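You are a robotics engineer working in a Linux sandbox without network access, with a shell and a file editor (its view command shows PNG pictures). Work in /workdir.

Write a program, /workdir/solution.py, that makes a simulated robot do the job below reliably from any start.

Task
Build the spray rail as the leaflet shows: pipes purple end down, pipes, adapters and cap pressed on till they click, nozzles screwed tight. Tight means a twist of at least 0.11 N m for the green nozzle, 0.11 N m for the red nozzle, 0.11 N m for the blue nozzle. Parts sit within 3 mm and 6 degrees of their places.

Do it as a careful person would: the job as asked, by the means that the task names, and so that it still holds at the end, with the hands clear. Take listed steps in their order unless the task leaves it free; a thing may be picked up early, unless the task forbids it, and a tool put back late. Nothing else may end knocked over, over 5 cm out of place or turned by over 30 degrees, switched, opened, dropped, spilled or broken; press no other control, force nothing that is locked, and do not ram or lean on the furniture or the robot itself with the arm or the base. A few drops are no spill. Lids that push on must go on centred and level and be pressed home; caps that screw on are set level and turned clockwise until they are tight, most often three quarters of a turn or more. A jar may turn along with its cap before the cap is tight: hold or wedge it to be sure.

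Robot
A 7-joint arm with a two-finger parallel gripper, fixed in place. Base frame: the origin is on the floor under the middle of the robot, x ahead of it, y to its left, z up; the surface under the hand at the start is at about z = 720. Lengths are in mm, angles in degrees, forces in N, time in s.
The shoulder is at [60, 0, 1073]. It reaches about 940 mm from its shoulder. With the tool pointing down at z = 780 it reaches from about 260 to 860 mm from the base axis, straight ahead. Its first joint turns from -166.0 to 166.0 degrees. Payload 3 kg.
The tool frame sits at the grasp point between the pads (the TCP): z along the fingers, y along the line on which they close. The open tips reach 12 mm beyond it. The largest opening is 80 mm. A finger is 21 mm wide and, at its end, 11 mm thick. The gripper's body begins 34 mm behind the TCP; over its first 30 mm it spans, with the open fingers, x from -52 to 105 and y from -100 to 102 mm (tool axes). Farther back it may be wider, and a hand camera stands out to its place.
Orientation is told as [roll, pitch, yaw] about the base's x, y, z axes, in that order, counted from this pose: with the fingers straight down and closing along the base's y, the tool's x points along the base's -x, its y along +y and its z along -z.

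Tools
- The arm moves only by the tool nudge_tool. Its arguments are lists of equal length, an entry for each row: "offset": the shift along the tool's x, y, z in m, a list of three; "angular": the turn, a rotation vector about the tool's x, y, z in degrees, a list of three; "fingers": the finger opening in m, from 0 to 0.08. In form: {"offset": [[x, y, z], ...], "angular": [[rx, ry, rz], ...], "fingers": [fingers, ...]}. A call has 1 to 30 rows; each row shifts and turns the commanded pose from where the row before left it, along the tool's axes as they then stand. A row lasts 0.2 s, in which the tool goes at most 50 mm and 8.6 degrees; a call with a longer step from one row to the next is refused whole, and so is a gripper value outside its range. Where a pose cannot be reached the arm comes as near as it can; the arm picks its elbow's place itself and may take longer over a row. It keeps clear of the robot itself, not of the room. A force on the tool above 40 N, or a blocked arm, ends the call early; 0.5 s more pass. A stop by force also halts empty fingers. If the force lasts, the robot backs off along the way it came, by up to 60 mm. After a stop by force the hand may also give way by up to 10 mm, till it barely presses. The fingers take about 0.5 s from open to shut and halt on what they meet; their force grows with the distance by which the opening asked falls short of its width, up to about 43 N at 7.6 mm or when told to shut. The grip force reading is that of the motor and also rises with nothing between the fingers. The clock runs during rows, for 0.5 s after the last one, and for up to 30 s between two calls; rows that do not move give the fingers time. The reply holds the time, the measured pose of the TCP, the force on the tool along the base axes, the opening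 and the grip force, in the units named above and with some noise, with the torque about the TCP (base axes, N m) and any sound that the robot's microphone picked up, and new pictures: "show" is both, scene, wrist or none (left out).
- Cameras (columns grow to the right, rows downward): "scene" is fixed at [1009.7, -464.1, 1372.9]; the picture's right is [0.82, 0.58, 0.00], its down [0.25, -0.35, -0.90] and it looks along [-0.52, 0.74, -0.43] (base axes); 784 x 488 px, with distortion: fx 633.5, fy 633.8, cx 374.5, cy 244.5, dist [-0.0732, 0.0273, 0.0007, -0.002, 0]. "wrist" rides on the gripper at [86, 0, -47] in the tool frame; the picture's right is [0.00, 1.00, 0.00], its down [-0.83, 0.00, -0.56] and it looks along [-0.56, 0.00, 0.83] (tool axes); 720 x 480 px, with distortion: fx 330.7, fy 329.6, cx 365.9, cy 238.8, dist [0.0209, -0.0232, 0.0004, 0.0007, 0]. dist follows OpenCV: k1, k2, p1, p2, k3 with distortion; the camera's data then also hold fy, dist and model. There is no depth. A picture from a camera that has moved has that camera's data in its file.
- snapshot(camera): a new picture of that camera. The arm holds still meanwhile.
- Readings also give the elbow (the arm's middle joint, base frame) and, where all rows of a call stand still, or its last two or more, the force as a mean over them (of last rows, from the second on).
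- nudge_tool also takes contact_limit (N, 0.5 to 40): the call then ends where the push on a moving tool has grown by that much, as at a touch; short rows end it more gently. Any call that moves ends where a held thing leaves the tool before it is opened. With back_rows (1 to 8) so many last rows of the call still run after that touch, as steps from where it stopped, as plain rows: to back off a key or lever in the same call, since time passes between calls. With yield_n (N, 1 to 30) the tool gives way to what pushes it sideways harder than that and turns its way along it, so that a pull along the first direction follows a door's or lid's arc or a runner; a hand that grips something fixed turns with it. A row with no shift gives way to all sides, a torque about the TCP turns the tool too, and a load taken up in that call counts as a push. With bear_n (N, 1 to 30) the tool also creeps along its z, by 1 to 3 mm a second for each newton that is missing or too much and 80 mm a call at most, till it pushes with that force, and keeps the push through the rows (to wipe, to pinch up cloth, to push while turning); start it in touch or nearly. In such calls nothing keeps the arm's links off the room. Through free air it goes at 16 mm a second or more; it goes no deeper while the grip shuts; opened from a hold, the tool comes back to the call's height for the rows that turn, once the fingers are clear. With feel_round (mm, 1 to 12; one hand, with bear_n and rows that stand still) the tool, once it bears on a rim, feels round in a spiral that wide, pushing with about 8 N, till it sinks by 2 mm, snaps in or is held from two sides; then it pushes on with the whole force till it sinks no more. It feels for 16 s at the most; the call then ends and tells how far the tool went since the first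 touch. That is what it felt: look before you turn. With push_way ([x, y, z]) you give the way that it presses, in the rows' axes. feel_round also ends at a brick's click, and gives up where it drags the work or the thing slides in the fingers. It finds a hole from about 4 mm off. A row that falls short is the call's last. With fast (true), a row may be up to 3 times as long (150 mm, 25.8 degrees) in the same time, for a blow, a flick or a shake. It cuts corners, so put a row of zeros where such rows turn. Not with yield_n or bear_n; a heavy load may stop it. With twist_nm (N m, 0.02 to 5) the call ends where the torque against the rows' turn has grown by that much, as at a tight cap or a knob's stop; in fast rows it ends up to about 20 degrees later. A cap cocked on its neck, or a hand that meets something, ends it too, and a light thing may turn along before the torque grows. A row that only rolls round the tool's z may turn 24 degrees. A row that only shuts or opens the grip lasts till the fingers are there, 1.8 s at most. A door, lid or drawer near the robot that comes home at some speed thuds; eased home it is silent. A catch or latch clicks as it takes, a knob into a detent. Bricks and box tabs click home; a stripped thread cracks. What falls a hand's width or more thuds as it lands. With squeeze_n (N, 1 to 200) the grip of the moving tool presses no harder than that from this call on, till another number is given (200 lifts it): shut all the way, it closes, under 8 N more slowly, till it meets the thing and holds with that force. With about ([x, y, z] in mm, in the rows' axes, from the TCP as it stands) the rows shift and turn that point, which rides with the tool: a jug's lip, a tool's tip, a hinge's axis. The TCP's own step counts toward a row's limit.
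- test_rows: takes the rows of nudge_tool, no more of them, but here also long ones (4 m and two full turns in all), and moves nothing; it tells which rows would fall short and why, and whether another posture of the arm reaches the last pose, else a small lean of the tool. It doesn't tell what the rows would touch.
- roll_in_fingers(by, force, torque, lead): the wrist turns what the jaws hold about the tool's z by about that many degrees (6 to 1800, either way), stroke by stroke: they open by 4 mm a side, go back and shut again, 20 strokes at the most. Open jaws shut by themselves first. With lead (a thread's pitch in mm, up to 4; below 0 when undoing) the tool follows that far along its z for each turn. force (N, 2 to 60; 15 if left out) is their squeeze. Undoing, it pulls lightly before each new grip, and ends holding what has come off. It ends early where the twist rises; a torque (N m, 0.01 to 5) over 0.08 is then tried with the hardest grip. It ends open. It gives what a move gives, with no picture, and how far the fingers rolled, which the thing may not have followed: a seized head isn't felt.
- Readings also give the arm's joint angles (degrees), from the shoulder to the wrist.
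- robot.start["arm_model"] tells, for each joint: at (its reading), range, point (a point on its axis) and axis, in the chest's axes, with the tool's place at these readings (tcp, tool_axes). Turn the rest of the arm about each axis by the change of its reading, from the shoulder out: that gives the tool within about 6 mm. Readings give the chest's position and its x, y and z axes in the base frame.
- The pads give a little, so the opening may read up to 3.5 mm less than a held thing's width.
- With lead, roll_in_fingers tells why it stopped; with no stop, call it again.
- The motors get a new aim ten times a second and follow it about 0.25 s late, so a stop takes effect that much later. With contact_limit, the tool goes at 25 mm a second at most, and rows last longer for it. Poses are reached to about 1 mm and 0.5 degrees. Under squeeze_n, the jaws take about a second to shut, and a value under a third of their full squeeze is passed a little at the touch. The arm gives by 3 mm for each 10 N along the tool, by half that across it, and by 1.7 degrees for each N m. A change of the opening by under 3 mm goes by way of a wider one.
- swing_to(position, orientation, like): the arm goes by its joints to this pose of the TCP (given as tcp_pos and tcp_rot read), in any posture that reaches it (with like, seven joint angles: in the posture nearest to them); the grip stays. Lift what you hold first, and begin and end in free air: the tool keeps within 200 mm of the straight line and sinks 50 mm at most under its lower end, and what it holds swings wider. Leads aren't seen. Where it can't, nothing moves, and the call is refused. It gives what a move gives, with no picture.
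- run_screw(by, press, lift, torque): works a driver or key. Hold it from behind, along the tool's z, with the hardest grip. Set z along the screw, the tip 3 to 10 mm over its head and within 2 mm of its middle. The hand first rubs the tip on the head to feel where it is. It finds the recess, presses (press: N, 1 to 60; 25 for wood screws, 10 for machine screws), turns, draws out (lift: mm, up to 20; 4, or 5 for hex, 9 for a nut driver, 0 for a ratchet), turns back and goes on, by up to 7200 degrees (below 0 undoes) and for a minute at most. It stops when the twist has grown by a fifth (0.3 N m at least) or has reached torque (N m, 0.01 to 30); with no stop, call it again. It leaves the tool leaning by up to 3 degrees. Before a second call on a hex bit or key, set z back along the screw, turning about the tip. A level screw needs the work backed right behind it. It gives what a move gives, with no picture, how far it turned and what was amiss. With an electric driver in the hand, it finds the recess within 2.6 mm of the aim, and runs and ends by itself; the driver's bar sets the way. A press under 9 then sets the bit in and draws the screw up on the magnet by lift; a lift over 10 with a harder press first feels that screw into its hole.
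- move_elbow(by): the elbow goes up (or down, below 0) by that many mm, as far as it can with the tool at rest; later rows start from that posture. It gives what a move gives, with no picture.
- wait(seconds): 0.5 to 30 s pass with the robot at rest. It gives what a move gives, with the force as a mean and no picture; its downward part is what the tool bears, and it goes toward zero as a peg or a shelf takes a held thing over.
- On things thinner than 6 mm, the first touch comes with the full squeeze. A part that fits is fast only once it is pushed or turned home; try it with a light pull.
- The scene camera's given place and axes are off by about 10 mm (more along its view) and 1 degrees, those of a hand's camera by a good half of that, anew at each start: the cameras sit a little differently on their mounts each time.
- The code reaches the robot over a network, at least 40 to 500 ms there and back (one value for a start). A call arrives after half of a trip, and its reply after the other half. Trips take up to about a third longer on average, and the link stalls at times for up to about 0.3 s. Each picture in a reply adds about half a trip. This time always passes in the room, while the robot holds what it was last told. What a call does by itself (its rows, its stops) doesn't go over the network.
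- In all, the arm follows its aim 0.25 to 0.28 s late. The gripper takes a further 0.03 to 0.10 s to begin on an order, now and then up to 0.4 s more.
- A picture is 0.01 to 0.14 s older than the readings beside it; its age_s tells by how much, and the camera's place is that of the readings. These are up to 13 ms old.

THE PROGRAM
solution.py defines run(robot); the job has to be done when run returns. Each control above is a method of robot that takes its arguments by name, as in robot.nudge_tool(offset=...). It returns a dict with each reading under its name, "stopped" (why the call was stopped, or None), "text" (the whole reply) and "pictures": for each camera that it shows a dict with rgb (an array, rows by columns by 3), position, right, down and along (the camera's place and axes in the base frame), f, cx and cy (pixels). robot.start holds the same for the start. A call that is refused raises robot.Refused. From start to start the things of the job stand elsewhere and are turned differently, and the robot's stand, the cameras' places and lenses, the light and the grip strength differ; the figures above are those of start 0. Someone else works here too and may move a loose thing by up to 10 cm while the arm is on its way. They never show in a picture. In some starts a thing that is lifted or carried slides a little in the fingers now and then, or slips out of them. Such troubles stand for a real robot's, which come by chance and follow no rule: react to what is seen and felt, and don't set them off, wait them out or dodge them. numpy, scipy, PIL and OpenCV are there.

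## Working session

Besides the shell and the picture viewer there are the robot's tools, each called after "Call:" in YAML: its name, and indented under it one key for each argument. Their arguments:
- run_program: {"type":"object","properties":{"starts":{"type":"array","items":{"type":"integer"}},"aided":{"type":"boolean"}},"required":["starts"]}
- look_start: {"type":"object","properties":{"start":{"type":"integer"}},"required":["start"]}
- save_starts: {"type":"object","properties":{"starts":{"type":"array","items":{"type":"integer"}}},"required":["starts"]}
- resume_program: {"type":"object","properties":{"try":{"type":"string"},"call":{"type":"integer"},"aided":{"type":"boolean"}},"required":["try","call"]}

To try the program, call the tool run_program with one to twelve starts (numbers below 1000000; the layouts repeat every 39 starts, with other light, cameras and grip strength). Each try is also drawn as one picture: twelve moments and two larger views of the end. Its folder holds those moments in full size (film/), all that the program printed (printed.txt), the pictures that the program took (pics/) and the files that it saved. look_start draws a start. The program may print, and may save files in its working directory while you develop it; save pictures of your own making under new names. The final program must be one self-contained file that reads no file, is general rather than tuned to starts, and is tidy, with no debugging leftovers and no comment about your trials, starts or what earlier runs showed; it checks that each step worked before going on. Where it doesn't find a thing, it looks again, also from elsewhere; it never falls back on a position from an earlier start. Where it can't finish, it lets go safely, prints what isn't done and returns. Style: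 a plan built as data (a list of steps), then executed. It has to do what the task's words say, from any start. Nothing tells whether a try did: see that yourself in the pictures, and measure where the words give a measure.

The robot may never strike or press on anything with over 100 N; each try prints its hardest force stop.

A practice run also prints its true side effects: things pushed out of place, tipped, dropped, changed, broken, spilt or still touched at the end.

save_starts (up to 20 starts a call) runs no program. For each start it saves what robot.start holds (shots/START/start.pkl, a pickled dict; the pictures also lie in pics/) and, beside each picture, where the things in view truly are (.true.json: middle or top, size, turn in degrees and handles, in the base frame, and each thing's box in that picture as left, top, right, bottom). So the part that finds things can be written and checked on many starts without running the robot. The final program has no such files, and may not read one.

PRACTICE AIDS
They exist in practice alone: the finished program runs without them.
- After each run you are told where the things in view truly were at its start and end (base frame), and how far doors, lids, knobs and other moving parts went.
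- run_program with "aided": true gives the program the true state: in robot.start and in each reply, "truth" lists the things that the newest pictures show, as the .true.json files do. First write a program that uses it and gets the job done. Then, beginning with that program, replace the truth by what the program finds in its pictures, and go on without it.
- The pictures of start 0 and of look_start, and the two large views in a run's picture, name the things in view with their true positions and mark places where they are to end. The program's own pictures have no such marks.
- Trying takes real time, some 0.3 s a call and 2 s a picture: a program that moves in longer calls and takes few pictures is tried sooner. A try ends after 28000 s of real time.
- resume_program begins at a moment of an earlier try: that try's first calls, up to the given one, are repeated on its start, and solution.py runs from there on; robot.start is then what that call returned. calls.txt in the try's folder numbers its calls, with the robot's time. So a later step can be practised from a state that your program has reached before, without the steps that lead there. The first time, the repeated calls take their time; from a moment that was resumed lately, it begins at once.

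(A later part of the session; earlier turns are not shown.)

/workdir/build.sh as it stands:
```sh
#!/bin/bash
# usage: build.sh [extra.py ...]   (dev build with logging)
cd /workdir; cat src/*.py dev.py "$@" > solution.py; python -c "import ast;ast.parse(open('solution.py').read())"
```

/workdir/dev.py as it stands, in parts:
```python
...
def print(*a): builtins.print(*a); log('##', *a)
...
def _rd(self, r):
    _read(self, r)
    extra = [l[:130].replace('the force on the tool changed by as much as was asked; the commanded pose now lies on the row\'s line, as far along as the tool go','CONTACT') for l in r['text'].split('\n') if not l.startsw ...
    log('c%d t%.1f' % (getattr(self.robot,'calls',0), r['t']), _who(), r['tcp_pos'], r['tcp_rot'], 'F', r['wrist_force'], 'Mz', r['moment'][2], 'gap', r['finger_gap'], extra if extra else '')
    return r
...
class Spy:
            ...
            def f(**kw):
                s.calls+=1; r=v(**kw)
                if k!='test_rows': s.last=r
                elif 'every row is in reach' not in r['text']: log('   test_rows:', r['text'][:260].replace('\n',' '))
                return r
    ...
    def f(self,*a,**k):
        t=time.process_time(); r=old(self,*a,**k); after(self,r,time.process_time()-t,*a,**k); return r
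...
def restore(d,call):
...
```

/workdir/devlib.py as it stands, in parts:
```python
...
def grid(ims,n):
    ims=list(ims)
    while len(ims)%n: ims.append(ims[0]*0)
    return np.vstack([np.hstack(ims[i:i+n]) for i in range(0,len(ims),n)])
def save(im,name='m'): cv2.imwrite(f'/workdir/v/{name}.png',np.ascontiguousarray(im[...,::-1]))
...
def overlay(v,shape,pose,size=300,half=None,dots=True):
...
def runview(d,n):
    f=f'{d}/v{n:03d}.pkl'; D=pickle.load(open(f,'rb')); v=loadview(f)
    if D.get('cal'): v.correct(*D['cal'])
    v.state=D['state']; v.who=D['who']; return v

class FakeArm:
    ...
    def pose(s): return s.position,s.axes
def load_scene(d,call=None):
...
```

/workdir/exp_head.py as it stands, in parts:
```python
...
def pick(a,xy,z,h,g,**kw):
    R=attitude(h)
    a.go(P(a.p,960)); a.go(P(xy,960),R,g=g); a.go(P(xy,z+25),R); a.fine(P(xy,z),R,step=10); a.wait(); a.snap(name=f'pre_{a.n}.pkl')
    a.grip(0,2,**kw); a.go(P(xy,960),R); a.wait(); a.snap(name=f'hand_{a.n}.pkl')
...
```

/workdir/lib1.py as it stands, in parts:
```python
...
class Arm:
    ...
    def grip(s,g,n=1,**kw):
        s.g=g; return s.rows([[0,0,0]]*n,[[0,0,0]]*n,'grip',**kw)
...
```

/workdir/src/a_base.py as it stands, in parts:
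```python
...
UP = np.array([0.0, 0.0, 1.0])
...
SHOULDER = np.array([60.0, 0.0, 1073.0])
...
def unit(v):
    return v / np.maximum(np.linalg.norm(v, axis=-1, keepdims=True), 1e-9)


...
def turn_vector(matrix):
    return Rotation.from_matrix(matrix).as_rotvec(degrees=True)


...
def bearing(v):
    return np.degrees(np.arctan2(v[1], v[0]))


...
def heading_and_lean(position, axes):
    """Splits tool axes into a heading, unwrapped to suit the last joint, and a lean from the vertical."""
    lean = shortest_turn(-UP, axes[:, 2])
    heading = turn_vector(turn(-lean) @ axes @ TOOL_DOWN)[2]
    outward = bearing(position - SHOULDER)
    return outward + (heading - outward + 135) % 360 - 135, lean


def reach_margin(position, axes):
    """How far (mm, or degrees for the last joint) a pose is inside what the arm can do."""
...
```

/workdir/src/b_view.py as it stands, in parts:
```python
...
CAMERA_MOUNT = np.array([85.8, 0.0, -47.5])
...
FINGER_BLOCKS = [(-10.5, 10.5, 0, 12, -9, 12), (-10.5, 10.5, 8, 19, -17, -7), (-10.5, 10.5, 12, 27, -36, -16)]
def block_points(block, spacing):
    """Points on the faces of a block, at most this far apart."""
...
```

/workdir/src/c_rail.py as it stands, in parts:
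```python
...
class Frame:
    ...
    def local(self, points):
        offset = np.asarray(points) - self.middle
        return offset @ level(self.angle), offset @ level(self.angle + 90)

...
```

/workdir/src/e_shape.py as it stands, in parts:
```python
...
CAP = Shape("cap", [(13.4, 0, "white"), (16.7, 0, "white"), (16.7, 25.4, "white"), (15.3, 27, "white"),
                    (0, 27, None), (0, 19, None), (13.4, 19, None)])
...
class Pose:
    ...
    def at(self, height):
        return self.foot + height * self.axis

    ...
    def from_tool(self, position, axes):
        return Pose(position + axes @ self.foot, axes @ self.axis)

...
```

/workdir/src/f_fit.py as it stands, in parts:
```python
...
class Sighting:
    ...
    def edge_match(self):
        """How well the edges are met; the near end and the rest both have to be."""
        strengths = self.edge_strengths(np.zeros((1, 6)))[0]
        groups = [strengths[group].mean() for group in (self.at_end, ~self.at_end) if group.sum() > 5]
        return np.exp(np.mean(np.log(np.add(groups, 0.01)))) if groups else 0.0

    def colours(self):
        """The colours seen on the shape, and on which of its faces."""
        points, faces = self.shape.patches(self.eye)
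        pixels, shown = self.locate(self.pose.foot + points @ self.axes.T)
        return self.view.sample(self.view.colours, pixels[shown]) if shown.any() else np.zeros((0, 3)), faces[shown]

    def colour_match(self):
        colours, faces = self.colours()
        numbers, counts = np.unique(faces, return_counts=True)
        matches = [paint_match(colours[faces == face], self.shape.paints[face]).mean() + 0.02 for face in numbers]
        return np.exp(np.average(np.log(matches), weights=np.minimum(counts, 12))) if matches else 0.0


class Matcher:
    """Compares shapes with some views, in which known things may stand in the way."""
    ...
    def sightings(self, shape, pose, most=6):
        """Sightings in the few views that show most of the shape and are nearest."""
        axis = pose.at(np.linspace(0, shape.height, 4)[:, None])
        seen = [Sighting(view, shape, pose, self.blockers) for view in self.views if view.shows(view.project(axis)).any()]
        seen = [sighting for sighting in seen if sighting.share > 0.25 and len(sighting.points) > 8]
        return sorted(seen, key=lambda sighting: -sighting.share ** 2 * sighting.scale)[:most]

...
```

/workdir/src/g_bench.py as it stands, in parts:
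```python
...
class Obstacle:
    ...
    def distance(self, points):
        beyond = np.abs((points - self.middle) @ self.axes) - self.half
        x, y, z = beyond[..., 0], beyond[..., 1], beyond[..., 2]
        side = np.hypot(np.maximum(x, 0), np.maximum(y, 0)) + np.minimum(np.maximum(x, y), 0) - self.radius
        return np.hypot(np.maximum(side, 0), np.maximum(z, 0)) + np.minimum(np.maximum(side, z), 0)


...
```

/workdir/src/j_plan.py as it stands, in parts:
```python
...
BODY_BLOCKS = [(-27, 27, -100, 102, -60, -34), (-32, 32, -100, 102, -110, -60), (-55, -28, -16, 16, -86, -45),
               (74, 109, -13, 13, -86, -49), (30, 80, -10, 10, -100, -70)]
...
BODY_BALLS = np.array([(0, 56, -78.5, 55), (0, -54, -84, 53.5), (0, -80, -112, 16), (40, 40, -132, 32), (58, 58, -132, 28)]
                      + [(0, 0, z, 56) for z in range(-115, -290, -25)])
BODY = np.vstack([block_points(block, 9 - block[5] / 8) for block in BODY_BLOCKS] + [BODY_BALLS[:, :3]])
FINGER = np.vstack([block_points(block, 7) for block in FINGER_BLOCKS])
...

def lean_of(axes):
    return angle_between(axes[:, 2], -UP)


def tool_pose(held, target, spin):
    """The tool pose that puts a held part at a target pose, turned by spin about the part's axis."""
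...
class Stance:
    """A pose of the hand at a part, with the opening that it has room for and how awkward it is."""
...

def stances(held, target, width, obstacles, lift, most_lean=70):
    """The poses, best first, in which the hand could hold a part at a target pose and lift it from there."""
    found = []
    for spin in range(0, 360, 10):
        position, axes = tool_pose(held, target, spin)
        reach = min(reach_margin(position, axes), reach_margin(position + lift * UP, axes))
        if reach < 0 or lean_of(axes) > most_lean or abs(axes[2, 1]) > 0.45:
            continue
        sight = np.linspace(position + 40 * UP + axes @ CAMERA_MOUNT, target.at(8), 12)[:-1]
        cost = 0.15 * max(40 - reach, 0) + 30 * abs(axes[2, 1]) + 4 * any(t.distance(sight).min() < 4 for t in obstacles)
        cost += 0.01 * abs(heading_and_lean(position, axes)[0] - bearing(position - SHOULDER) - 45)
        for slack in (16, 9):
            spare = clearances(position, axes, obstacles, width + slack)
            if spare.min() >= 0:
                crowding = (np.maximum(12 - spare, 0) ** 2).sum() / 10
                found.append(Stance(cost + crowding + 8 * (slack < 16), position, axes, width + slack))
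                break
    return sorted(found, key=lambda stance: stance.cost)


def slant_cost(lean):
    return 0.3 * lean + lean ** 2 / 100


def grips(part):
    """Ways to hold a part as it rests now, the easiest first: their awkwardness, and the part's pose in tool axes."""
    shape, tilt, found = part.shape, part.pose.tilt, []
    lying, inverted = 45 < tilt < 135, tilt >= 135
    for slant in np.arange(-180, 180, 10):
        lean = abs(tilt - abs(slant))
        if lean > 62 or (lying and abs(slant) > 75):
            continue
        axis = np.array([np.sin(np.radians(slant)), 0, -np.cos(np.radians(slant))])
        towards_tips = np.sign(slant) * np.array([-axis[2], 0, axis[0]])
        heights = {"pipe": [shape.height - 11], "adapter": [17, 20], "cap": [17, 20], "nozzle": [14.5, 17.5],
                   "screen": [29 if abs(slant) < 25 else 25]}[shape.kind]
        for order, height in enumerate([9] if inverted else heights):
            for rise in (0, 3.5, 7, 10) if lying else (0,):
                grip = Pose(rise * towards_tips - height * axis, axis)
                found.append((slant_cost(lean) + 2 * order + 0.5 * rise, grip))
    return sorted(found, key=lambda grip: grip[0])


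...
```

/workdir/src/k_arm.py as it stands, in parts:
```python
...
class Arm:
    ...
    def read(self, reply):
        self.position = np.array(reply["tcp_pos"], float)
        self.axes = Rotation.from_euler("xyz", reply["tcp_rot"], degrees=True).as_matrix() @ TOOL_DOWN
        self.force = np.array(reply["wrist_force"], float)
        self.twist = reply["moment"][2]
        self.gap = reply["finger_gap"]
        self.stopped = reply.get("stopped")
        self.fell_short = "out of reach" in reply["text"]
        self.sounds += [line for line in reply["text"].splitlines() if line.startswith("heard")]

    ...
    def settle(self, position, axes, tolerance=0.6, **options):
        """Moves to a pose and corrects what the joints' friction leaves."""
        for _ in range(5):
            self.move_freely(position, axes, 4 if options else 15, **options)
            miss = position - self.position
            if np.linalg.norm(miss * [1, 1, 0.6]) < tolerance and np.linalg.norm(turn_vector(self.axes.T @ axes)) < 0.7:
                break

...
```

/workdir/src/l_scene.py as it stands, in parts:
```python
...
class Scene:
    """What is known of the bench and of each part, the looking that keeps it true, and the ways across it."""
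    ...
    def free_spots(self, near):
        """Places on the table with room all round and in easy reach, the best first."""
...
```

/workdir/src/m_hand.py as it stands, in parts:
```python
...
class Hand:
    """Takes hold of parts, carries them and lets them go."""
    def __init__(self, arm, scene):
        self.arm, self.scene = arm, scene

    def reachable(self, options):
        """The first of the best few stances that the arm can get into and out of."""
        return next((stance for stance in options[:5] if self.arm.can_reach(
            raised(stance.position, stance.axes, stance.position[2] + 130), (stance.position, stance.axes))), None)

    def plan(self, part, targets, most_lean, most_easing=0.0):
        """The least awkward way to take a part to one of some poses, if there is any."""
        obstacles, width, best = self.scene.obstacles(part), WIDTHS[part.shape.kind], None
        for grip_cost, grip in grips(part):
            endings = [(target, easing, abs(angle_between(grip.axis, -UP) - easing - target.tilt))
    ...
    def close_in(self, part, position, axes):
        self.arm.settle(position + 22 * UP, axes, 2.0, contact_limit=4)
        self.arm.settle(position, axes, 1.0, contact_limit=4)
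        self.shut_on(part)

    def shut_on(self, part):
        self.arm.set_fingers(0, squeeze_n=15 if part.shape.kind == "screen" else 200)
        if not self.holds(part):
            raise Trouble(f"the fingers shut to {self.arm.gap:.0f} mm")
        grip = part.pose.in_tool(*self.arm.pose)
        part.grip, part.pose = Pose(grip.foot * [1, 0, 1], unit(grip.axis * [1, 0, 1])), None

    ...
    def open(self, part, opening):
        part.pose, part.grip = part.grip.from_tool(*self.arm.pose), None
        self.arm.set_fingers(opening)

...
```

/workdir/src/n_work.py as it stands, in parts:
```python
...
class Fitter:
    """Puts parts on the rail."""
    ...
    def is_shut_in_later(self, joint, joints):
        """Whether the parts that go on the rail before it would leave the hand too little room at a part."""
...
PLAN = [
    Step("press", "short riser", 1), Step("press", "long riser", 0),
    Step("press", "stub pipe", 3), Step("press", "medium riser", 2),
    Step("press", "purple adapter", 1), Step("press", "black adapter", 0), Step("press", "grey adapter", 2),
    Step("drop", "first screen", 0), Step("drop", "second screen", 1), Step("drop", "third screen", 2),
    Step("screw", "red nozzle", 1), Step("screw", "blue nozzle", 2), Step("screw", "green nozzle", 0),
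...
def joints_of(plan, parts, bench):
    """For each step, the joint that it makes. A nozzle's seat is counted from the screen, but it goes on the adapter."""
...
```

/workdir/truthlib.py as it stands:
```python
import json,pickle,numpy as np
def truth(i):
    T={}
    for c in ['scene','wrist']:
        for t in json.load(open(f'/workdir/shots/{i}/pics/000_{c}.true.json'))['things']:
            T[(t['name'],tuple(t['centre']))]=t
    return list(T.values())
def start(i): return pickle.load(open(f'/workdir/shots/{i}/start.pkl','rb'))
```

```bash
cd /workdir && python - <<'E'
p='src/j_plan.py'; s=open(p).read()
old=s[s.index('BODY = np.vstack'):s.index('def lean_of')]
new='''# Balls (to the left of the wrist, back towards the elbow, radius) round the forearm.
FOREARM_BALLS = np.array([(-5, 0, 70), (40, 0, 70), (85, 0, 70), (85, 70, 60), (55, 150, 70), (0, 230, 80)])
BODY = np.vstack([block_points(block, 9 - block[5] / 8) for block in BODY_BLOCKS] + [BODY_BALLS[:, :3]])
FINGER = np.vstack([block_points(block, 7) for block in FINGER_BLOCKS])
MARGINS = np.r_[np.full(2 * len(FINGER), 1.5), np.full(len(BODY) - len(BODY_BALLS), 3.5), BODY_BALLS[:, 3] + 3.5,
                FOREARM_BALLS[:, 2] + 3.5]
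WIDTHS = {"pipe": 26.7, "adapter": 33.4, "cap": 33.4, "nozzle": 25.0, "screen": 16.0}


def forearm_points(position, axes):
    """The middles of the forearm's balls, with the elbow up."""
    along, forearm = axes[:, 2], position - SHOULDER
    for _ in range(3):
        left = unit(np.cross(forearm, along))
        wrist = position - 210 * along - 88 * np.cross(along, left)
        reach = wrist - SHOULDER
        length = np.linalg.norm(reach)
        bend = np.arccos(min((length ** 2 + 393 ** 2 - 327 ** 2) / (2 * length * 393), 1)) + np.radians(12)
        forearm = np.cos(bend) * reach / length - np.sin(bend) * unit(UP - reach * reach[2] / length ** 2)
    return wrist + FOREARM_BALLS[:, :2] @ [left, -forearm]


def hand_points(position, axes, opening):
    """Points on the fingers, the gripper's body and the forearm; each needs its margin of room."""
    finger = FINGER + [0, opening / 2, 0]
    return np.vstack([position + np.vstack([finger, finger * [1, -1, 1], BODY]) @ axes.T, forearm_points(position, axes)])


def clearances(position, axes, obstacles, opening):
    """For each obstacle near it, how much more room the hand has than it needs."""
    points = hand_points(position, axes, opening)
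    return np.array([(thing.distance(points) - MARGINS).min() for thing in obstacles] + [100])


def room(position, axes, obstacles, opening=80):
    return clearances(position, axes, obstacles, opening).min()


'''
s=s.replace(old,new)
old=s[s.index('def stances('):s.index('def slant_cost')]
new='''def stances(held, target, width, obstacles, lift, most_lean=70):
    """The poses, best first, in which the hand could hold a part at a target pose and lift it from there."""
    poses = [tool_pose(held, target, spin) for spin in range(0, 360, 10)]
    poses = [(position, axes, min(reach_margin(position, axes), reach_margin(position + lift * UP, axes)))
             for position, axes in poses if lean_of(axes) <= most_lean and abs(axes[2, 1]) < 0.45]
    poses = [pose for pose in poses if pose[2] >= 0]
    obstacles, found = [thing for thing in obstacles if thing.distance(target.foot + 130 * UP) < 330], []
    for slack in (16, 9):
        if not poses:
            break
        points = np.array([hand_points(position, axes, width + slack) for position, axes, _ in poses])
        spares = np.array([(thing.distance(points) - MARGINS).min(1) for thing in obstacles]).T
        for (position, axes, reach), spare in zip(poses, spares):
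            if spare.min() >= 0:
                sight = np.linspace(position + 40 * UP + axes @ CAMERA_MOUNT, target.at(8), 12)[:-1]
                blind = any(thing.distance(sight).min() < 4 for thing in obstacles)
                wrist_turn = abs(heading_and_lean(position, axes)[0] - bearing(position - SHOULDER) - 45)
                crowding = (np.maximum(12 - spare, 0) ** 2).sum() / 10 + 8 * (slack < 16)
                cost = crowding + 0.15 * max(40 - reach, 0) + 30 * abs(axes[2, 1]) + 4 * blind + 0.01 * wrist_turn
                found.append(Stance(cost, position, axes, width + slack))
        poses = [pose for pose, spare in zip(poses, spares) if -4 < spare.min() < 0]
    return sorted(found, key=lambda stance: stance.cost)


'''
s=s.replace(old,new)
old=s[s.index('        towards_tips = np.sign'):s.index('    return sorted(found, key=lambda grip: grip[0])')]
new='''        across = np.array([-axis[2], 0, axis[0]])
        heights = {"pipe": [shape.height - 11, shape.height - 4], "adapter": [20, 25], "cap": [20, 26],
                   "nozzle": [17.5, 22], "screen": [30, 33] if abs(slant) < 35 else [25, 29]}[shape.kind]
        offsets = np.sign(slant) * np.array([0, 3.5, 7, 10]) if lying else (0, -4, 4)
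        for order, height in enumerate([9] if inverted else heights):
            for offset in offsets:
                cost = slant_cost(lean) + 10 * order + abs(offset) * (0.5 if lying else 2.5)
                found.append((cost, Pose(offset * across - height * axis, axis)))
'''
s=s.replace(old,new)
open(p,'w').write(s)
E
cat > t.py <<'E'
from devlib import *
for d,n in (('020_start1','third screen'),('020_start4','first screen')):
    sc,parts=load_scene(d); p=parts[n]; b=sc.bench; h=Hand(sc.arm,sc)
    t=time.time(); c=h.plan(p,[Pose(sc.free_spots(p.pose.foot)[0],UP)],62); print(time.time()-t,c and (c.cost,c.grip,lean_of(c.pick.axes),c.pick.opening,room(c.pick.position,c.pick.axes,sc.obstacles(p),c.pick.opening)))
for d in ('020_start1','020_start2','020_start4'):
    sc,parts=load_scene(d); f=Fitter(sc.arm,sc); J=joints_of(PLAN,parts,sc.bench); t=time.time()
    print(d,[(j.part.name,np.round(sc.bench.rail.local(j.part.pose.foot))) for j in J if f.is_shut_in_later(j,J)],time.time()-t)
E
python t.py
```

```text
8.407247543334961 (np.float64(49.156585406689175), Pose(foot=array([-1.27,  0.  , 30.24]), axis=array([ 0.17,  0.  , -0.98])), np.float64(10.0), 32.0, np.float64(0.5056128293563233))
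6.986238479614258 (np.float64(33.67506494429487), Pose(foot=array([-5.73,  0.  , 32.5 ]), axis=array([ 0.17,  0.  , -0.98])), np.float64(10.0), 32.0, np.float64(2.2900755856877026))
020_start1 [('third screen', array([107.,  49.]))] 2.2491228580474854
020_start2 [('second screen', array([-24.,  93.]))] 2.5310568809509277
020_start4 [('first screen', array([145.,  48.]))] 1.6267890930175781
```

```bash
cd /workdir && python - <<'E'
p='src/k_arm.py'; s=open(p).read()
s=s.replace('''        self.stopped = reply.get("stopped")
''','''        self.stopped = reply.get("stopped") or ("a link touched something" if "leant on" in reply["text"] else None)
''')
open(p,'w').write(s)
p='src/m_hand.py'; s=open(p).read()
s=s.replace('''        self.arm, self.scene = arm, scene

    def reachable(self, options):
        """The first of the best few stances that the arm can get into and out of."""
        return next(''','''        self.arm, self.scene = arm, scene
        self.blocked = []

    def was_blocked(self, stance):
        return any(np.linalg.norm(stance.position - position) < 15 and np.linalg.norm(turn_vector(axes.T @ stance.axes)) < 15
                   for position, axes in self.blocked)

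    def reachable(self, options):
        """The first of the best few stances that the arm can get into and out of."""
        options = [stance for stance in options if not self.was_blocked(stance)]
        return next(''')
s=s.replace('''        self.arm.settle(position + 22 * UP, axes, 2.0, contact_limit=4)
        self.arm.settle(position, axes, 1.0, contact_limit=4)
        self.shut_on(part)
''','''        """Goes down over a part by feel. A pose in which the hand meets something is not planned again."""
        self.blocked.append((position, axes))
        self.arm.settle(position + 22 * UP, axes, 2.0, contact_limit=4)
        self.arm.settle(position, axes, 1.0, contact_limit=4)
        self.blocked.pop()
        self.shut_on(part)
''')
open(p,'w').write(s)
p='dev.py'; s=open(p).read()
s=s.replace("""'gap', r['finger_gap'], extra if extra else '')""","""'gap', r['finger_gap'], 'J', [round(j) for j in r.get('joint angles',r.get('joint_angles',[]))], extra if extra else '')""")
open(p,'w').write(s)
from truthlib import start
print(start(0).keys())
E
cat > x.py <<'E'
restore('020_start1', 328)
_sv=Scene.survey
def _sv2(self):
    _sv(self)
    for p in self.parts:
        if p.name in ('third screen',): p.fitted=True
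Scene.survey=_sv2
E
./build.sh x.py
```

```text
dict_keys(['stopped', 'text', 't', 'tcp_pos', 'tcp_rot', 'wrist_force', 'moment', 'finger_gap', 'finger_force', 'joint angles', 'elbow', 'chest position', 'chest axes', 'pictures', 'arm_model'])
```

Call:
resume_program:
  try: "020_start1"
  call: 328
  aided: true

```text
start 1: the program crashed; ended at 885 s after 259 calls; force stops 0; side effects: sr cap is still touched; picture: runs/021_start1/film.png
truly, at the start (base frame, mm): yellow screen middle [609.0, 468.0, 733.0], turned -42.0 degrees; yellow screen middle [431.0, 171.0, 733.0], turned -36.0 degrees; yellow screen middle [524.0, 486.0, 733.0], turned 26.0 degrees; long riser middle [248.0, 672.0, 792.0], turned -57.0 degrees; short riser middle [138.0, 836.0, 757.0], turned -89.0 degrees; medium riser middle [112.0, 447.0, 770.0], turned -81.0 degrees; stub pipe middle [331.0, 459.0, 746.0], turned -136.0 degrees; black adapter middle [29.0, 627.0, 741.0], turned 8.0 degrees; purple adapter middle [396.0, 246.0, 741.0], turned -155.0 degrees; grey adapter middle [352.0, 712.0, 741.0], turned 101.0 degrees; green nozzle middle [488.0, 166.0, 731.0], turned 62.0 degrees; red nozzle middle [717.0, 476.0, 731.0], turned 152.0 degrees; blue nozzle middle [613.0, 231.0, 731.0], turned 137.0 degrees; flush cap middle [355.0, 293.0, 733.0], turned 2.0 degrees; screen board middle [559.0, 283.0, 729.0], turned -45.0 degrees; blue tape spool middle [760.0, 117.0, 728.0], turned -45.0 degrees
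truly, at the end (base frame, mm): yellow screen middle [524.0, 486.0, 733.0], turned 26.0 degrees; long riser middle [318.0, 622.0, 841.0], turned -57.0 degrees; short riser middle [382.0, 559.0, 816.0], turned 124.0 degrees; medium riser middle [445.0, 495.0, 828.0], turned -111.0 degrees; stub pipe middle [509.0, 431.0, 804.0], turned -116.0 degrees; black adapter middle [318.0, 622.0, 906.0], turned -38.0 degrees; flush cap middle [509.0, 431.0, 830.0], turned 23.0 degrees; screen board middle [559.0, 283.0, 729.0], turned -45.0 degrees; spray rail leaflet middle [564.0, 726.0, 853.0], turned -48.0 degrees; peg board middle [168.0, 619.0, 733.0], turned -57.0 degrees
truly, parts that move: brown mailer left inner wall turns from 90 (shut) to 0 (open) degrees: 0 at the start, 0 to 0 on the way, 0 at the end
Traceback (most recent call last):
  File "solution.py", line 1831, in run
    try: _run(Spy(robot))
         ~~~~^^^^^^^^^^^^
  File "solution.py", line 1725, in run
    execute(step, joint, fitter)
    ~~~~~~~^^^^^^^^^^^^^^^^^^^^^
  File "solution.py", line 1817, in execute
    _execute(step,joint,fitter)
    ~~~~~~~~^^^^^^^^^^^^^^^^^^^
  File "solution.py", line 1706, in execute
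    getattr(fitter, step.action)(joint)
    ~~~~~~~~~~~~~~~~~~~~~~~~~~~~^^^^^^^
  File "solution.py", line 1558, in press
    arm.bear(force, 8)
    ~~~~~~~~^^^^^^^^^^
  File "solution.py", line 1024, in bear
    return self.run_rows([STILL] * rows, bear_n=force, push_way=(-UP @ self.axes).tolist(), **options)
           ~~~~~~~~~~~~~^^^^^^^^^^^^^^^^^^^^^^^^^^^^^^^^^^^^^^^^^^^^^^^^^^^^^^^^^^^^^^^^^^^^^^^^^^^^^^
  File "solution.py", line 1013, in run_rows
    self.read(self.robot.nudge_tool(**self.arguments(rows[first:first + 30]), **options))
              ~~~~~~~~~~~~~~~~~~~~~^^^^^^^^^^^^^^^^^^^^^^^^^^^^^^^^^^^^^^^^^^^^^^^^^^^^^
  File "solution.py", line 1757, in f
    s.calls+=1; r=v(**kw)
                  ~^^^^^^
Refused: 32 is not a number from 1 to 30
```

```bash
cd /workdir; ./sl 021_start1 | head -40; grep "^c" runs/021_start1/log.txt | awk '{ $1=""; print }' | cut -c1-190 | sed -n '1,62p'
```

```text
== STEP red nozzle call 328 real 13:52:43
   PLAN red nozzle cpu 0.4 cost 7.0 grip [0.0, 0.0, 17.5] slant 0 easing 0 pick h110 lean 0 open 41 place h100 lean 0 open 41
   GRIP red nozzle [-0.0, -0.0, 16.9] [0.0, 0.0, -100.0] TRUE [230.0, 396.0, 731.0] tilt 0 err [-0.6, 0.7, 0.8]
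   HELD red nozzle [-0.0, -0.0, 17.5] [-0.0, -0.0, -100.0] noz 0.34 noz 0.38 noz 0.39 noz 0.41 TRUE [383.0, 560.0, 932.0] tilt 0 err [-0.3, 0.7, -0.4]
   MATE [382.1, 559.1, 866.6] moved [0.2, 0.1] ada 0.33
   ABOVE red nozzle 4.1 noz 0.47 TRUE [382.0, 559.0, 883.0] tilt 0 err [0.1, 0.1, -4.6]
   ABOVE red nozzle 0.1 noz 0.45 TRUE [382.0, 559.0, 878.0] tilt 1 err [0.1, 0.1, 0.4]
== STEP blue nozzle call 436 real 13:54:39
   PLAN blue nozzle cpu 0.3 cost 6.8 grip [0.0, 0.0, 17.5] slant 0 easing 0 pick h70 lean 0 open 41 place h100 lean 0 open 41
   GRIP blue nozzle [-0.2, -0.0, 17.9] [0.7, -0.0, -100.0] TRUE [613.0, 231.0, 731.0] tilt 0 err [-0.4, 0.4, 0.8]
   HELD blue nozzle [-0.7, 0.0, 17.9] [0.7, 0.0, -100.0] noz 0.35 noz 0.33 noz 0.33 noz 0.37 TRUE [446.0, 496.0, 956.0] tilt 0 err [-0.0, 0.3, -0.2]
   MATE [445.4, 494.8, 891.6] moved [-0.3, -0.4] ada 0.43
   ABOVE blue nozzle 4.5 noz 0.49 TRUE [446.0, 495.0, 908.0] tilt 1 err [-0.6, -0.2, -4.6]
   ABOVE blue nozzle -0.9 noz 0.47 TRUE [446.0, 495.0, 903.0] tilt 0 err [-0.6, -0.2, 0.4]
== STEP green nozzle call 497 real 13:55:48
   PLAN green nozzle cpu 0.2 cost 7.0 grip [0.0, 0.0, 17.5] slant 0 easing 0 pick h70 lean 0 open 41 place h110 lean 0 open 41
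   GRIP green nozzle [0.0, 0.0, 17.0] [0.0, 0.0, -100.0] TRUE [488.0, 166.0, 731.0] tilt 0 err [0.8, 0.2, 0.8]
   HELD green nozzle [0.4, -0.0, 17.0] [-0.0, -0.0, -100.0] noz 0.35 noz 0.36 noz 0.37 noz 0.39 TRUE [318.0, 624.0, 981.0] tilt 1 err [0.0, -0.0, 0.1]
   MATE [318.2, 623.3, 916.6] moved [0.0, 0.6] ada 0.32
   ABOVE green nozzle 4.5 noz 0.49 TRUE [318.0, 623.0, 933.0] tilt 1 err [0.2, 0.3, -4.6]
   ABOVE green nozzle 0.3 noz 0.47 TRUE [318.0, 622.0, 928.0] tilt 0 err [0.2, 1.3, 0.4]
== STEP flush cap call 563 real 13:57:13
   PLAN flush cap cpu 0.4 cost 7.8 grip [0.0, 0.0, 20.0] slant 0 easing 0 pick h90 lean 0 open 49 place h110 lean 0 open 49
   GRIP flush cap [0.2, 0.0, 20.1] [-0.2, 0.0, -100.0] TRUE [355.0, 293.0, 733.0] tilt 0 err [-0.0, 0.1, 0.5]
   HELD flush cap [2.5, -0.0, 19.2] [-11.6, -0.0, -99.3] cap 0.12 cap 0.11 cap 0.15 cap 0.15 TRUE [509.0, 430.0, 885.0] tilt 0 err [0.5, -0.5, 1.4]
   MATE [509.4, 431.6, 811.5] moved [-0.1, -0.2] pip 0.60
Traceback (most recent call last):
  File "solution.py", line 1831, in run
    try: _run(Spy(robot))
  File "solution.py", line 1725, in run
    execute(step, joint, fitter)
    ~~~~~~~^^^^^^^^^^^^^^^^^^^^^
  File "solution.py", line 1817, in execute
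    _execute(step,joint,fitter)
    ~~~~~~~~^^^^^^^^^^^^^^^^^^^
  File "solution.py", line 1706, in execute
    getattr(fitter, step.action)(joint)
    ~~~~~~~~~~~~~~~~~~~~~~~~~~~~^^^^^^^
  File "solution.py", line 1558, in press
    arm.bear(force, 8)
```

```bash
cd /workdir && grep -v "snap \|^       " runs/021_start1/log.txt | grep -v "settle<grip_nozzle\|set_fingers<\|CHECK" | sed 's/J \[[^]]*\]//' | cut -c1-250 | awk 'NR>40' | grep -v "gap 3[67]\.[0-9] *$" | head -120
```

```text
c400 t598.7 roll<screw<execute [382.1, 558.2, 882.5] [-0.2, 0.3, 89.8] F [-2.4, -3.2, 4.2] Mz -0.01 gap 23.8  
c405 t605.6 roll<screw<execute [382.0, 559.1, 881.1] [0.2, 0.2, 89.7] F [-0.2, -2.4, 3.2] Mz 0.0 gap 24.1  
c412 t614.1 roll<screw<execute [381.9, 558.4, 880.8] [0.1, 0.3, 100.3] F [-0.3, -1.3, -0.1] Mz 0.1 gap 24.0  ['stopped in row 7: the torque grew by the amount asked; the commanded pose is now the measured one']
c417 t621.0 bear<tighten<screw [382.1, 559.3, 880.5] [0.0, 0.1, -170.4] F [-4.0, -8.5, 25.3] Mz 0.01 gap 23.7  
c418 t622.0 roll<tighten<screw [382.2, 559.3, 880.4] [0.0, 0.2, -174.2] F [-4.6, -9.4, 24.4] Mz 0.07 gap 23.7  
c419 t623.0 roll<tighten<screw [382.3, 559.4, 880.4] [0.1, 0.0, -177.9] F [-3.7, -9.2, 24.4] Mz 0.07 gap 23.7  
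c420 t624.0 roll<tighten<screw [382.3, 559.5, 880.4] [0.2, 0.0, 177.9] F [-4.7, -9.4, 25.2] Mz 0.11 gap 23.7  
c421 t625.0 roll<tighten<screw [382.3, 559.5, 880.4] [0.2, 0.2, 174.0] F [-4.7, -7.9, 23.7] Mz 0.13 gap 23.7  
c422 t626.0 roll<tighten<screw [382.4, 559.5, 880.4] [0.4, 0.1, 170.0] F [-3.1, -8.3, 22.7] Mz 0.16 gap 23.7  
c423 t627.0 roll<tighten<screw [382.3, 559.5, 880.3] [0.3, 0.2, 165.9] F [-4.3, -8.7, 22.4] Mz 0.11 gap 23.7  
c424 t628.1 roll<tighten<screw [382.3, 559.5, 880.3] [0.3, 0.3, 161.9] F [-4.5, -8.0, 23.9] Mz 0.2 gap 23.7  
c425 t629.2 roll<tighten<screw [382.3, 559.3, 880.3] [0.1, 0.1, 157.8] F [-3.7, -9.1, 23.8] Mz 0.12 gap 23.7  
c426 t630.2 roll<tighten<screw [382.2, 559.3, 880.2] [0.1, 0.2, 154.0] F [-3.9, -9.1, 22.3] Mz 0.16 gap 23.7  
c427 t631.2 roll<tighten<screw [382.2, 559.3, 880.2] [0.2, 0.2, 150.0] F [-5.1, -9.0, 24.6] Mz 0.16 gap 23.7  
c428 t632.2 roll<tighten<screw [382.2, 559.3, 880.2] [0.0, 0.2, 145.9] F [-4.6, -8.9, 24.9] Mz 0.15 gap 23.7  
c429 t633.2 roll<tighten<screw [382.2, 559.3, 880.2] [0.1, 0.2, 142.2] F [-3.8, -9.7, 23.1] Mz 0.17 gap 23.7  
c430 t634.2 roll<tighten<screw [382.3, 559.3, 880.2] [0.2, 0.2, 138.3] F [-5.3, -9.0, 24.4] Mz 0.16 gap 23.7  
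c431 t635.2 roll<tighten<screw [382.2, 559.3, 880.1] [0.1, 0.2, 134.1] F [-5.5, -10.2, 26.2] Mz 0.27 gap 23.8  
c432 t637.4 bear<ease_off<tighten [382.2, 559.2, 880.2] [0.0, 0.1, 133.6] F [-0.3, -1.0, 2.8] Mz 0.04 gap 23.7  
   ABOVE red nozzle 0.1 noz 0.45 TRUE [382.0, 559.0, 878.0] tilt 1 err [0.1, 0.1, 0.4]
== STEP blue nozzle call 436 real 13:54:39
   PLAN blue nozzle cpu 0.3 cost 6.8 grip [0.0, 0.0, 17.5] slant 0 easing 0 pick h70 lean 0 open 41 place h100 lean 0 open 41
c442 t649.8 move_freely<take<fetch [614.2, 229.7, 792.1] [-0.1, 0.2, 70.1] F [0.2, 0.2, 0.3] Mz -0.02 gap 40.8  
c443 t650.8 picture<look<check [614.2, 229.8, 792.2] [-0.1, 0.2, 70.1] F [-0.1, -0.2, -0.3] Mz 0.0 gap 40.8  
c445 t653.7 move_freely<settle<close_in [613.0, 233.1, 759.5] [0.2, -0.1, 70.1] F [0.2, -0.6, -0.2] Mz 0.02 gap 40.8  
c446 t655.5 move_freely<settle<close_in [613.8, 230.6, 737.8] [0.2, -0.1, 69.6] F [0.2, 0.3, -0.1] Mz 0.0 gap 40.8  
c447 t656.3 move_freely<settle<close_in [612.5, 230.0, 736.7] [-0.1, 0.2, 70.1] F [-0.2, 0.0, -0.3] Mz 0.02 gap 40.8  
c448 t657.2 move_freely<settle<close_in [612.8, 232.5, 738.2] [-0.1, -0.4, 70.1] F [-0.1, 0.2, -0.9] Mz -0.03 gap 40.8  
c449 t658.0 move_freely<settle<close_in [612.6, 231.3, 737.9] [0.2, 0.1, 70.2] F [1.0, 0.7, 0.9] Mz 0.01 gap 40.8  
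   GRIP blue nozzle [-0.2, -0.0, 17.9] [0.7, -0.0, -100.0] TRUE [613.0, 231.0, 731.0] tilt 0 err [-0.4, 0.4, 0.8]
c451 t661.0 lift<fetch<offer [614.0, 231.0, 762.8] [-0.1, 0.5, 70.2] F [0.4, -0.1, 0.0] Mz 0.01 gap 23.8  
c452 t662.5 move_freely<go_over<go_to [613.9, 231.1, 831.7] [-0.1, 0.5, 70.1] F [0.5, 0.3, -0.3] Mz -0.03 gap 23.8  
c453 t665.1 move_freely<go_over<go_to [446.2, 495.3, 961.7] [0.1, 0.2, 99.9] F [0.9, -0.5, -0.3] Mz 0.0 gap 23.8  
c454 t666.2 picture<look<hover [446.1, 495.7, 961.9] [0.1, 0.2, 99.8] F [-0.1, 0.3, 0.4] Mz 0.0 gap 23.8  
   HELD blue nozzle [-0.7, 0.0, 17.9] [0.7, 0.0, -100.0] noz 0.35 noz 0.33 noz 0.33 noz 0.37 TRUE [446.0, 496.0, 956.0] tilt 0 err [-0.0, 0.3, -0.2]
   MATE [445.4, 494.8, 891.6] moved [-0.3, -0.4] ada 0.43
c456 t668.9 move_freely<settle<offer [445.0, 493.2, 926.5] [-0.3, 0.1, 99.9] F [0.6, 0.0, -0.6] Mz -0.04 gap 23.8  
c457 t669.7 move_freely<settle<offer [445.8, 493.8, 926.9] [0.0, 0.7, 99.9] F [0.2, -0.4, 0.3] Mz 0.0 gap 23.8  
c458 t672.3 bear<offer<screw [445.6, 494.5, 914.1] [0.0, 0.7, 99.9] F [-0.7, -2.0, 5.3] Mz 0.0 gap 23.7  
c459 t673.8 bear<ease_off<screw [445.5, 494.4, 914.1] [0.0, 0.7, 99.9] F [-0.9, 0.3, 2.0] Mz 0.02 gap 23.7  
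c461 t676.8 move_freely<let_go<screw [445.5, 494.1, 968.1] [0.0, 0.7, 99.9] F [0.8, -0.3, 0.2] Mz -0.01 gap 40.6  
c462 t677.9 picture<look<sight_part [445.6, 494.1, 968.0] [0.0, 0.7, 99.9] F [-0.1, 0.2, -0.3] Mz 0.03 gap 40.6  
   ABOVE blue nozzle 4.5 noz 0.49 TRUE [446.0, 495.0, 908.0] tilt 1 err [-0.6, -0.2, -4.6]
c469 t693.0 roll<screw<execute [445.6, 495.2, 909.6] [0.1, -0.2, -48.0] F [0.4, -0.3, 2.6] Mz -0.04 gap 23.6  
c474 t703.5 roll<screw<execute [446.0, 494.4, 907.4] [0.0, 0.2, -49.0] F [0.4, 1.3, 3.0] Mz -0.02 gap 24.1  
c479 t714.3 roll<screw<execute [445.4, 494.6, 906.8] [0.1, 0.1, -48.4] F [0.7, -1.2, 3.6] Mz -0.01 gap 23.8  
c484 t724.5 roll<screw<execute [445.4, 494.7, 905.8] [0.2, 0.0, 42.7] F [-0.6, -0.8, 0.4] Mz 0.01 gap 23.7  ['stopped in row 16: the torque grew by the amount asked; the commanded pose is now the measured one']
c489 t731.8 bear<tighten<screw [445.1, 494.9, 906.1] [-0.2, 0.1, -118.1] F [-1.7, -5.6, 22.5] Mz 0.02 gap 23.7  
c490 t732.8 roll<tighten<screw [445.2, 494.9, 906.0] [-0.1, 0.1, -121.9] F [-2.1, -6.8, 22.5] Mz 0.22 gap 23.7  
c491 t733.8 roll<tighten<screw [445.2, 494.9, 906.0] [-0.1, 0.1, -125.8] F [-1.8, -6.3, 22.7] Mz 0.25 gap 23.7  
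c492 t734.8 roll<tighten<screw [445.2, 495.0, 906.0] [-0.1, 0.1, -130.0] F [-1.8, -5.6, 22.9] Mz 0.17 gap 23.7  
c493 t737.0 bear<ease_off<tighten [445.3, 494.8, 906.1] [-0.3, -0.1, -130.3] F [1.2, -0.7, 2.9] Mz 0.11 gap 23.7  
   ABOVE blue nozzle -0.9 noz 0.47 TRUE [446.0, 495.0, 903.0] tilt 0 err [-0.6, -0.2, 0.4]
== STEP green nozzle call 497 real 13:55:48
   PLAN green nozzle cpu 0.2 cost 7.0 grip [0.0, 0.0, 17.5] slant 0 easing 0 pick h70 lean 0 open 41 place h110 lean 0 open 41
c503 t750.2 move_freely<take<fetch [488.8, 166.5, 791.3] [0.1, 0.4, 69.9] F [0.3, 0.0, -0.1] Mz 0.03 gap 41.0  
c504 t751.3 picture<look<check [488.8, 166.2, 791.3] [0.1, 0.4, 69.9] F [-0.5, 0.1, -0.4] Mz 0.01 gap 41.0  
c506 t753.9 move_freely<settle<close_in [487.9, 165.8, 759.6] [0.1, -0.3, 69.9] F [0.1, -0.5, 0.2] Mz 0.03 gap 41.0  
c507 t755.7 move_freely<settle<close_in [489.0, 166.4, 738.8] [-0.2, 0.0, 70.0] F [0.4, 0.7, -0.8] Mz 0.02 gap 41.0  
c508 t756.5 move_freely<settle<close_in [487.4, 167.0, 737.1] [-0.3, 0.0, 70.0] F [0.0, 0.8, 0.4] Mz -0.01 gap 41.0  
c509 t757.3 move_freely<settle<close_in [488.8, 166.2, 737.0] [0.5, 0.0, 70.0] F [-0.2, 0.5, -0.1] Mz -0.01 gap 41.0  
   GRIP green nozzle [0.0, 0.0, 17.0] [0.0, 0.0, -100.0] TRUE [488.0, 166.0, 731.0] tilt 0 err [0.8, 0.2, 0.8]
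c511 t760.1 lift<fetch<offer [488.4, 166.6, 762.6] [0.5, 0.0, 70.0] F [0.3, -0.2, 0.7] Mz 0.0 gap 23.6  
c512 t762.3 move_freely<go_over<go_to [490.3, 165.7, 874.1] [0.5, 0.1, 70.0] F [0.9, 0.1, -1.1] Mz -0.02 gap 23.6  
c513 t766.1 move_freely<go_over<go_to [317.6, 624.5, 986.2] [0.1, -0.2, 109.9] F [-0.6, -0.4, 0.2] Mz 0.01 gap 23.6  
c514 t767.2 picture<look<hover [317.9, 624.3, 986.3] [0.0, -0.3, 109.8] F [-0.3, 0.1, 0.2] Mz -0.01 gap 23.6  
   HELD green nozzle [0.4, -0.0, 17.0] [-0.0, -0.0, -100.0] noz 0.35 noz 0.36 noz 0.37 noz 0.39 TRUE [318.0, 624.0, 981.0] tilt 1 err [0.0, -0.0, 0.1]
   MATE [318.2, 623.3, 916.6] moved [0.0, 0.6] ada 0.32
c516 t769.9 move_freely<settle<offer [318.0, 624.1, 950.3] [0.0, 0.3, 110.3] F [-1.2, 0.0, 0.6] Mz 0.0 gap 23.6  
c517 t772.5 bear<offer<screw [317.9, 623.6, 938.2] [0.1, 0.3, 110.3] F [-0.7, -2.3, 6.0] Mz -0.02 gap 23.6  
c518 t773.9 bear<ease_off<screw [317.8, 623.4, 938.3] [0.1, 0.3, 110.3] F [-0.6, 0.0, -0.6] Mz -0.01 gap 23.6  
c520 t776.7 move_freely<let_go<screw [318.7, 624.1, 992.4] [0.1, 0.3, 110.3] F [0.1, 0.1, -0.3] Mz 0.01 gap 40.8  
c521 t777.8 picture<look<sight_part [318.6, 624.2, 992.3] [0.1, 0.3, 110.3] F [0.3, 0.1, 0.5] Mz 0.0 gap 40.8  
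   ABOVE green nozzle 4.5 noz 0.49 TRUE [318.0, 623.0, 933.0] tilt 1 err [0.2, 0.3, -4.6]
c527 t792.2 roll<screw<execute [318.2, 622.7, 934.3] [-0.1, 0.3, -32.7] F [-0.7, 0.0, 4.6] Mz 0.04 gap 23.9  
c532 t803.3 roll<screw<execute [317.7, 622.7, 933.2] [0.1, -0.1, -33.0] F [-0.3, 0.3, 4.0] Mz -0.02 gap 23.8  
c537 t813.8 roll<screw<execute [317.9, 623.0, 931.7] [-0.4, 0.1, -33.1] F [-2.5, -2.1, 3.7] Mz 0.0 gap 23.5  
c543 t825.1 roll<screw<execute [317.9, 622.2, 930.9] [-0.2, 0.3, 36.8] F [-0.2, -1.4, -0.3] Mz 0.03 gap 23.7  ['stopped in row 17: the torque grew by the amount asked; the commanded pose is now the measured one']
c550 t834.5 bear<tighten<screw [318.0, 623.4, 930.5] [-0.1, 0.1, -102.1] F [-2.1, -7.5, 24.1] Mz 0.01 gap 23.7  
c551 t835.5 roll<tighten<screw [318.2, 623.4, 930.4] [-0.1, 0.4, -106.1] F [-1.8, -7.3, 23.6] Mz 0.05 gap 23.7  
c552 t836.5 roll<tighten<screw [318.2, 623.5, 930.4] [-0.1, 0.4, -109.9] F [-0.2, -9.3, 24.5] Mz 0.05 gap 23.7  
c553 t837.5 roll<tighten<screw [318.2, 623.4, 930.3] [0.1, 0.5, -114.2] F [0.4, -7.1, 25.2] Mz 0.09 gap 23.7  
c554 t838.5 roll<tighten<screw [318.3, 623.3, 930.3] [0.0, 0.7, -117.9] F [-0.2, -7.0, 26.3] Mz 0.12 gap 23.7  
c555 t839.5 roll<tighten<screw [318.3, 623.3, 930.2] [0.0, 0.5, -122.0] F [1.1, -6.3, 22.6] Mz 0.14 gap 23.7  
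c556 t840.5 roll<tighten<screw [318.4, 623.2, 930.1] [-0.1, 0.7, -125.9] F [-0.3, -6.8, 24.8] Mz 0.16 gap 23.7  
c557 t841.5 roll<tighten<screw [318.4, 623.2, 930.0] [0.0, 0.4, -129.8] F [-0.3, -6.9, 22.9] Mz 0.16 gap 23.7  
c558 t842.5 roll<tighten<screw [318.5, 623.1, 930.0] [-0.1, 0.5, -133.9] F [-0.5, -7.3, 24.5] Mz 0.18 gap 23.7  
c559 t844.7 bear<ease_off<tighten [318.4, 622.8, 930.1] [-0.2, 0.3, -134.2] F [3.0, 0.6, 2.6] Mz 0.02 gap 23.7  
   ABOVE green nozzle 0.3 noz 0.47 TRUE [318.0, 622.0, 928.0] tilt 0 err [0.2, 1.3, 0.4]
== STEP flush cap call 563 real 13:57:13
   PLAN flush cap cpu 0.4 cost 7.8 grip [0.0, 0.0, 20.0] slant 0 easing 0 pick h90 lean 0 open 49 place h110 lean 0 open 49
c569 t857.4 move_freely<take<fetch [354.9, 293.5, 795.3] [-0.1, 0.1, 89.8] F [0.0, 0.9, -0.2] Mz -0.02 gap 49.7  
c570 t858.5 picture<look<check [354.7, 293.6, 795.4] [-0.1, 0.1, 89.8] F [0.8, -0.8, -0.7] Mz 0.05 gap 49.7  
c572 t861.2 move_freely<settle<close_in [354.4, 292.1, 762.0] [-0.1, 0.1, 90.3] F [0.3, -0.5, 1.0] Mz 0.01 gap 49.7  
c573 t863.1 move_freely<settle<close_in [355.5, 294.7, 739.2] [0.1, -0.1, 90.1] F [-0.1, -0.3, 0.2] Mz -0.05 gap 49.7  
c574 t863.9 move_freely<settle<close_in [355.0, 293.4, 740.2] [0.1, -0.2, 90.1] F [0.3, -0.2, 0.2] Mz 0.02 gap 49.7  
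   GRIP flush cap [0.2, 0.0, 20.1] [-0.2, 0.0, -100.0] TRUE [355.0, 293.0, 733.0] tilt 0 err [-0.0, 0.1, 0.5]
c576 t866.7 lift<fetch<offer [354.9, 293.0, 766.4] [0.1, -0.1, 90.0] F [0.2, 0.7, -0.3] Mz 0.02 gap 32.2  
c577 t868.2 move_freely<go_over<go_to [355.0, 292.8, 844.5] [0.1, -0.2, 90.0] F [0.2, -0.1, 0.2] Mz -0.02 gap 32.2  
c578 t870.2 move_freely<go_over<go_to [509.4, 430.7, 892.2] [0.0, 0.3, 109.8] F [-0.2, -0.4, -0.3] Mz -0.03 gap 32.2  
c579 t871.3 picture<look<hover [509.2, 430.4, 892.2] [0.0, 0.2, 109.8] F [-0.2, 0.6, -0.5] Mz -0.04 gap 32.2  
   HELD flush cap [2.5, -0.0, 19.2] [-11.6, -0.0, -99.3] cap 0.12 cap 0.11 cap 0.15 cap 0.15 TRUE [509.0, 430.0, 885.0] tilt 0 err [0.5, -0.5, 1.4]
   MATE [509.4, 431.6, 811.5] moved [-0.1, -0.2] pip 0.60
c581 t873.3 move_freely<settle<offer [509.9, 431.9, 853.6] [0.0, -6.9, 110.1] F [0.4, -0.4, -0.2] Mz -0.02 gap 32.2  
c582 t874.1 move_freely<settle<offer [509.9, 432.1, 853.6] [0.0, -6.3, 110.1] F [-0.5, 0.6, -0.1] Mz -0.02 gap 32.2  
c583 t874.9 move_freely<settle<offer [508.9, 431.8, 854.7] [0.0, -6.9, 110.1] F [0.6, -1.0, -0.3] Mz 0.02 gap 32.2  
c584 t877.5 bear<offer<press [509.5, 431.8, 851.7] [-0.1, -6.7, 110.1] F [-1.0, -0.8, 5.8] Mz 0.0 gap 32.2  
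c585 t882.2 bear<offer<press [509.9, 429.2, 839.9] [-0.5, -7.7, 110.3] F [0.8, 0.3, -0.4] Mz 0.04 gap 32.2  ['the tool went since the first touch: [0.3, -2.6, -11.8]', 'stopped in row 3: it sank and bears again, or is held from two sides; the command
c586 t884.4 bear<press<execute [509.6, 429.8, 836.1] [-0.7, -7.5, 110.4] F [-4.7, -4.1, 17.8] Mz 0.06 gap 32.2  
Traceback (most recent call last):
  File "solution.py", line 1831, in run
    try: _run(Spy(robot))
  File "solution.py", line 1725, in run
    execute(step, joint, fitter)
    ~~~~~~~^^^^^^^^^^^^^^^^^^^^^
  File "solution.py", line 1817, in execute
    _execute(step,joint,fitter)
    ~~~~~~~~^^^^^^^^^^^^^^^^^^^
  File "solution.py", line 1706, in execute
    getattr(fitter, step.action)(joint)
```

```bash
cd /workdir && ls runs/021_start1/v*.pkl | tail -3; cat > t.py <<'E'
from devlib import *
d='runs/021_start1'; n=len(glob.glob(d+'/v*.pkl'))
ims=[]
v=runview(d,n); g=Pose(*v.state['flush cap'][1]); p=g.from_tool(*v.tool)
ims+=[overlay(v,CAP,p,500,dots=False),overlay(v,CAP,p,500)]
m=Matcher([v]); s=m.sightings(CAP,p)[0]; print(s.edge_match(),s.colour_match(),s.share,s.colours()[0].mean(0))
v=runview(d,n-1); p=Pose(*v.state['flush cap'][0]); ims+=[overlay(v,CAP,p,500)]
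m=Matcher([v]); s=m.sightings(CAP,p)[0]; print(s.edge_match(),s.colour_match(),s.share,s.colours()[0].mean(0))
save(grid(ims,3))
E
rm -f v/m.png; python t.py
```

```text
runs/021_start1/v016.pkl
runs/021_start1/v017.pkl
runs/021_start1/v018.pkl
0.22876890326742638 0.6775461070592926 0.5096153846153846 [-0.04 -0.07 -0.09]
0.42670424204102714 0.9197945001524691 1.0 [0.19 0.17 0.16]
```

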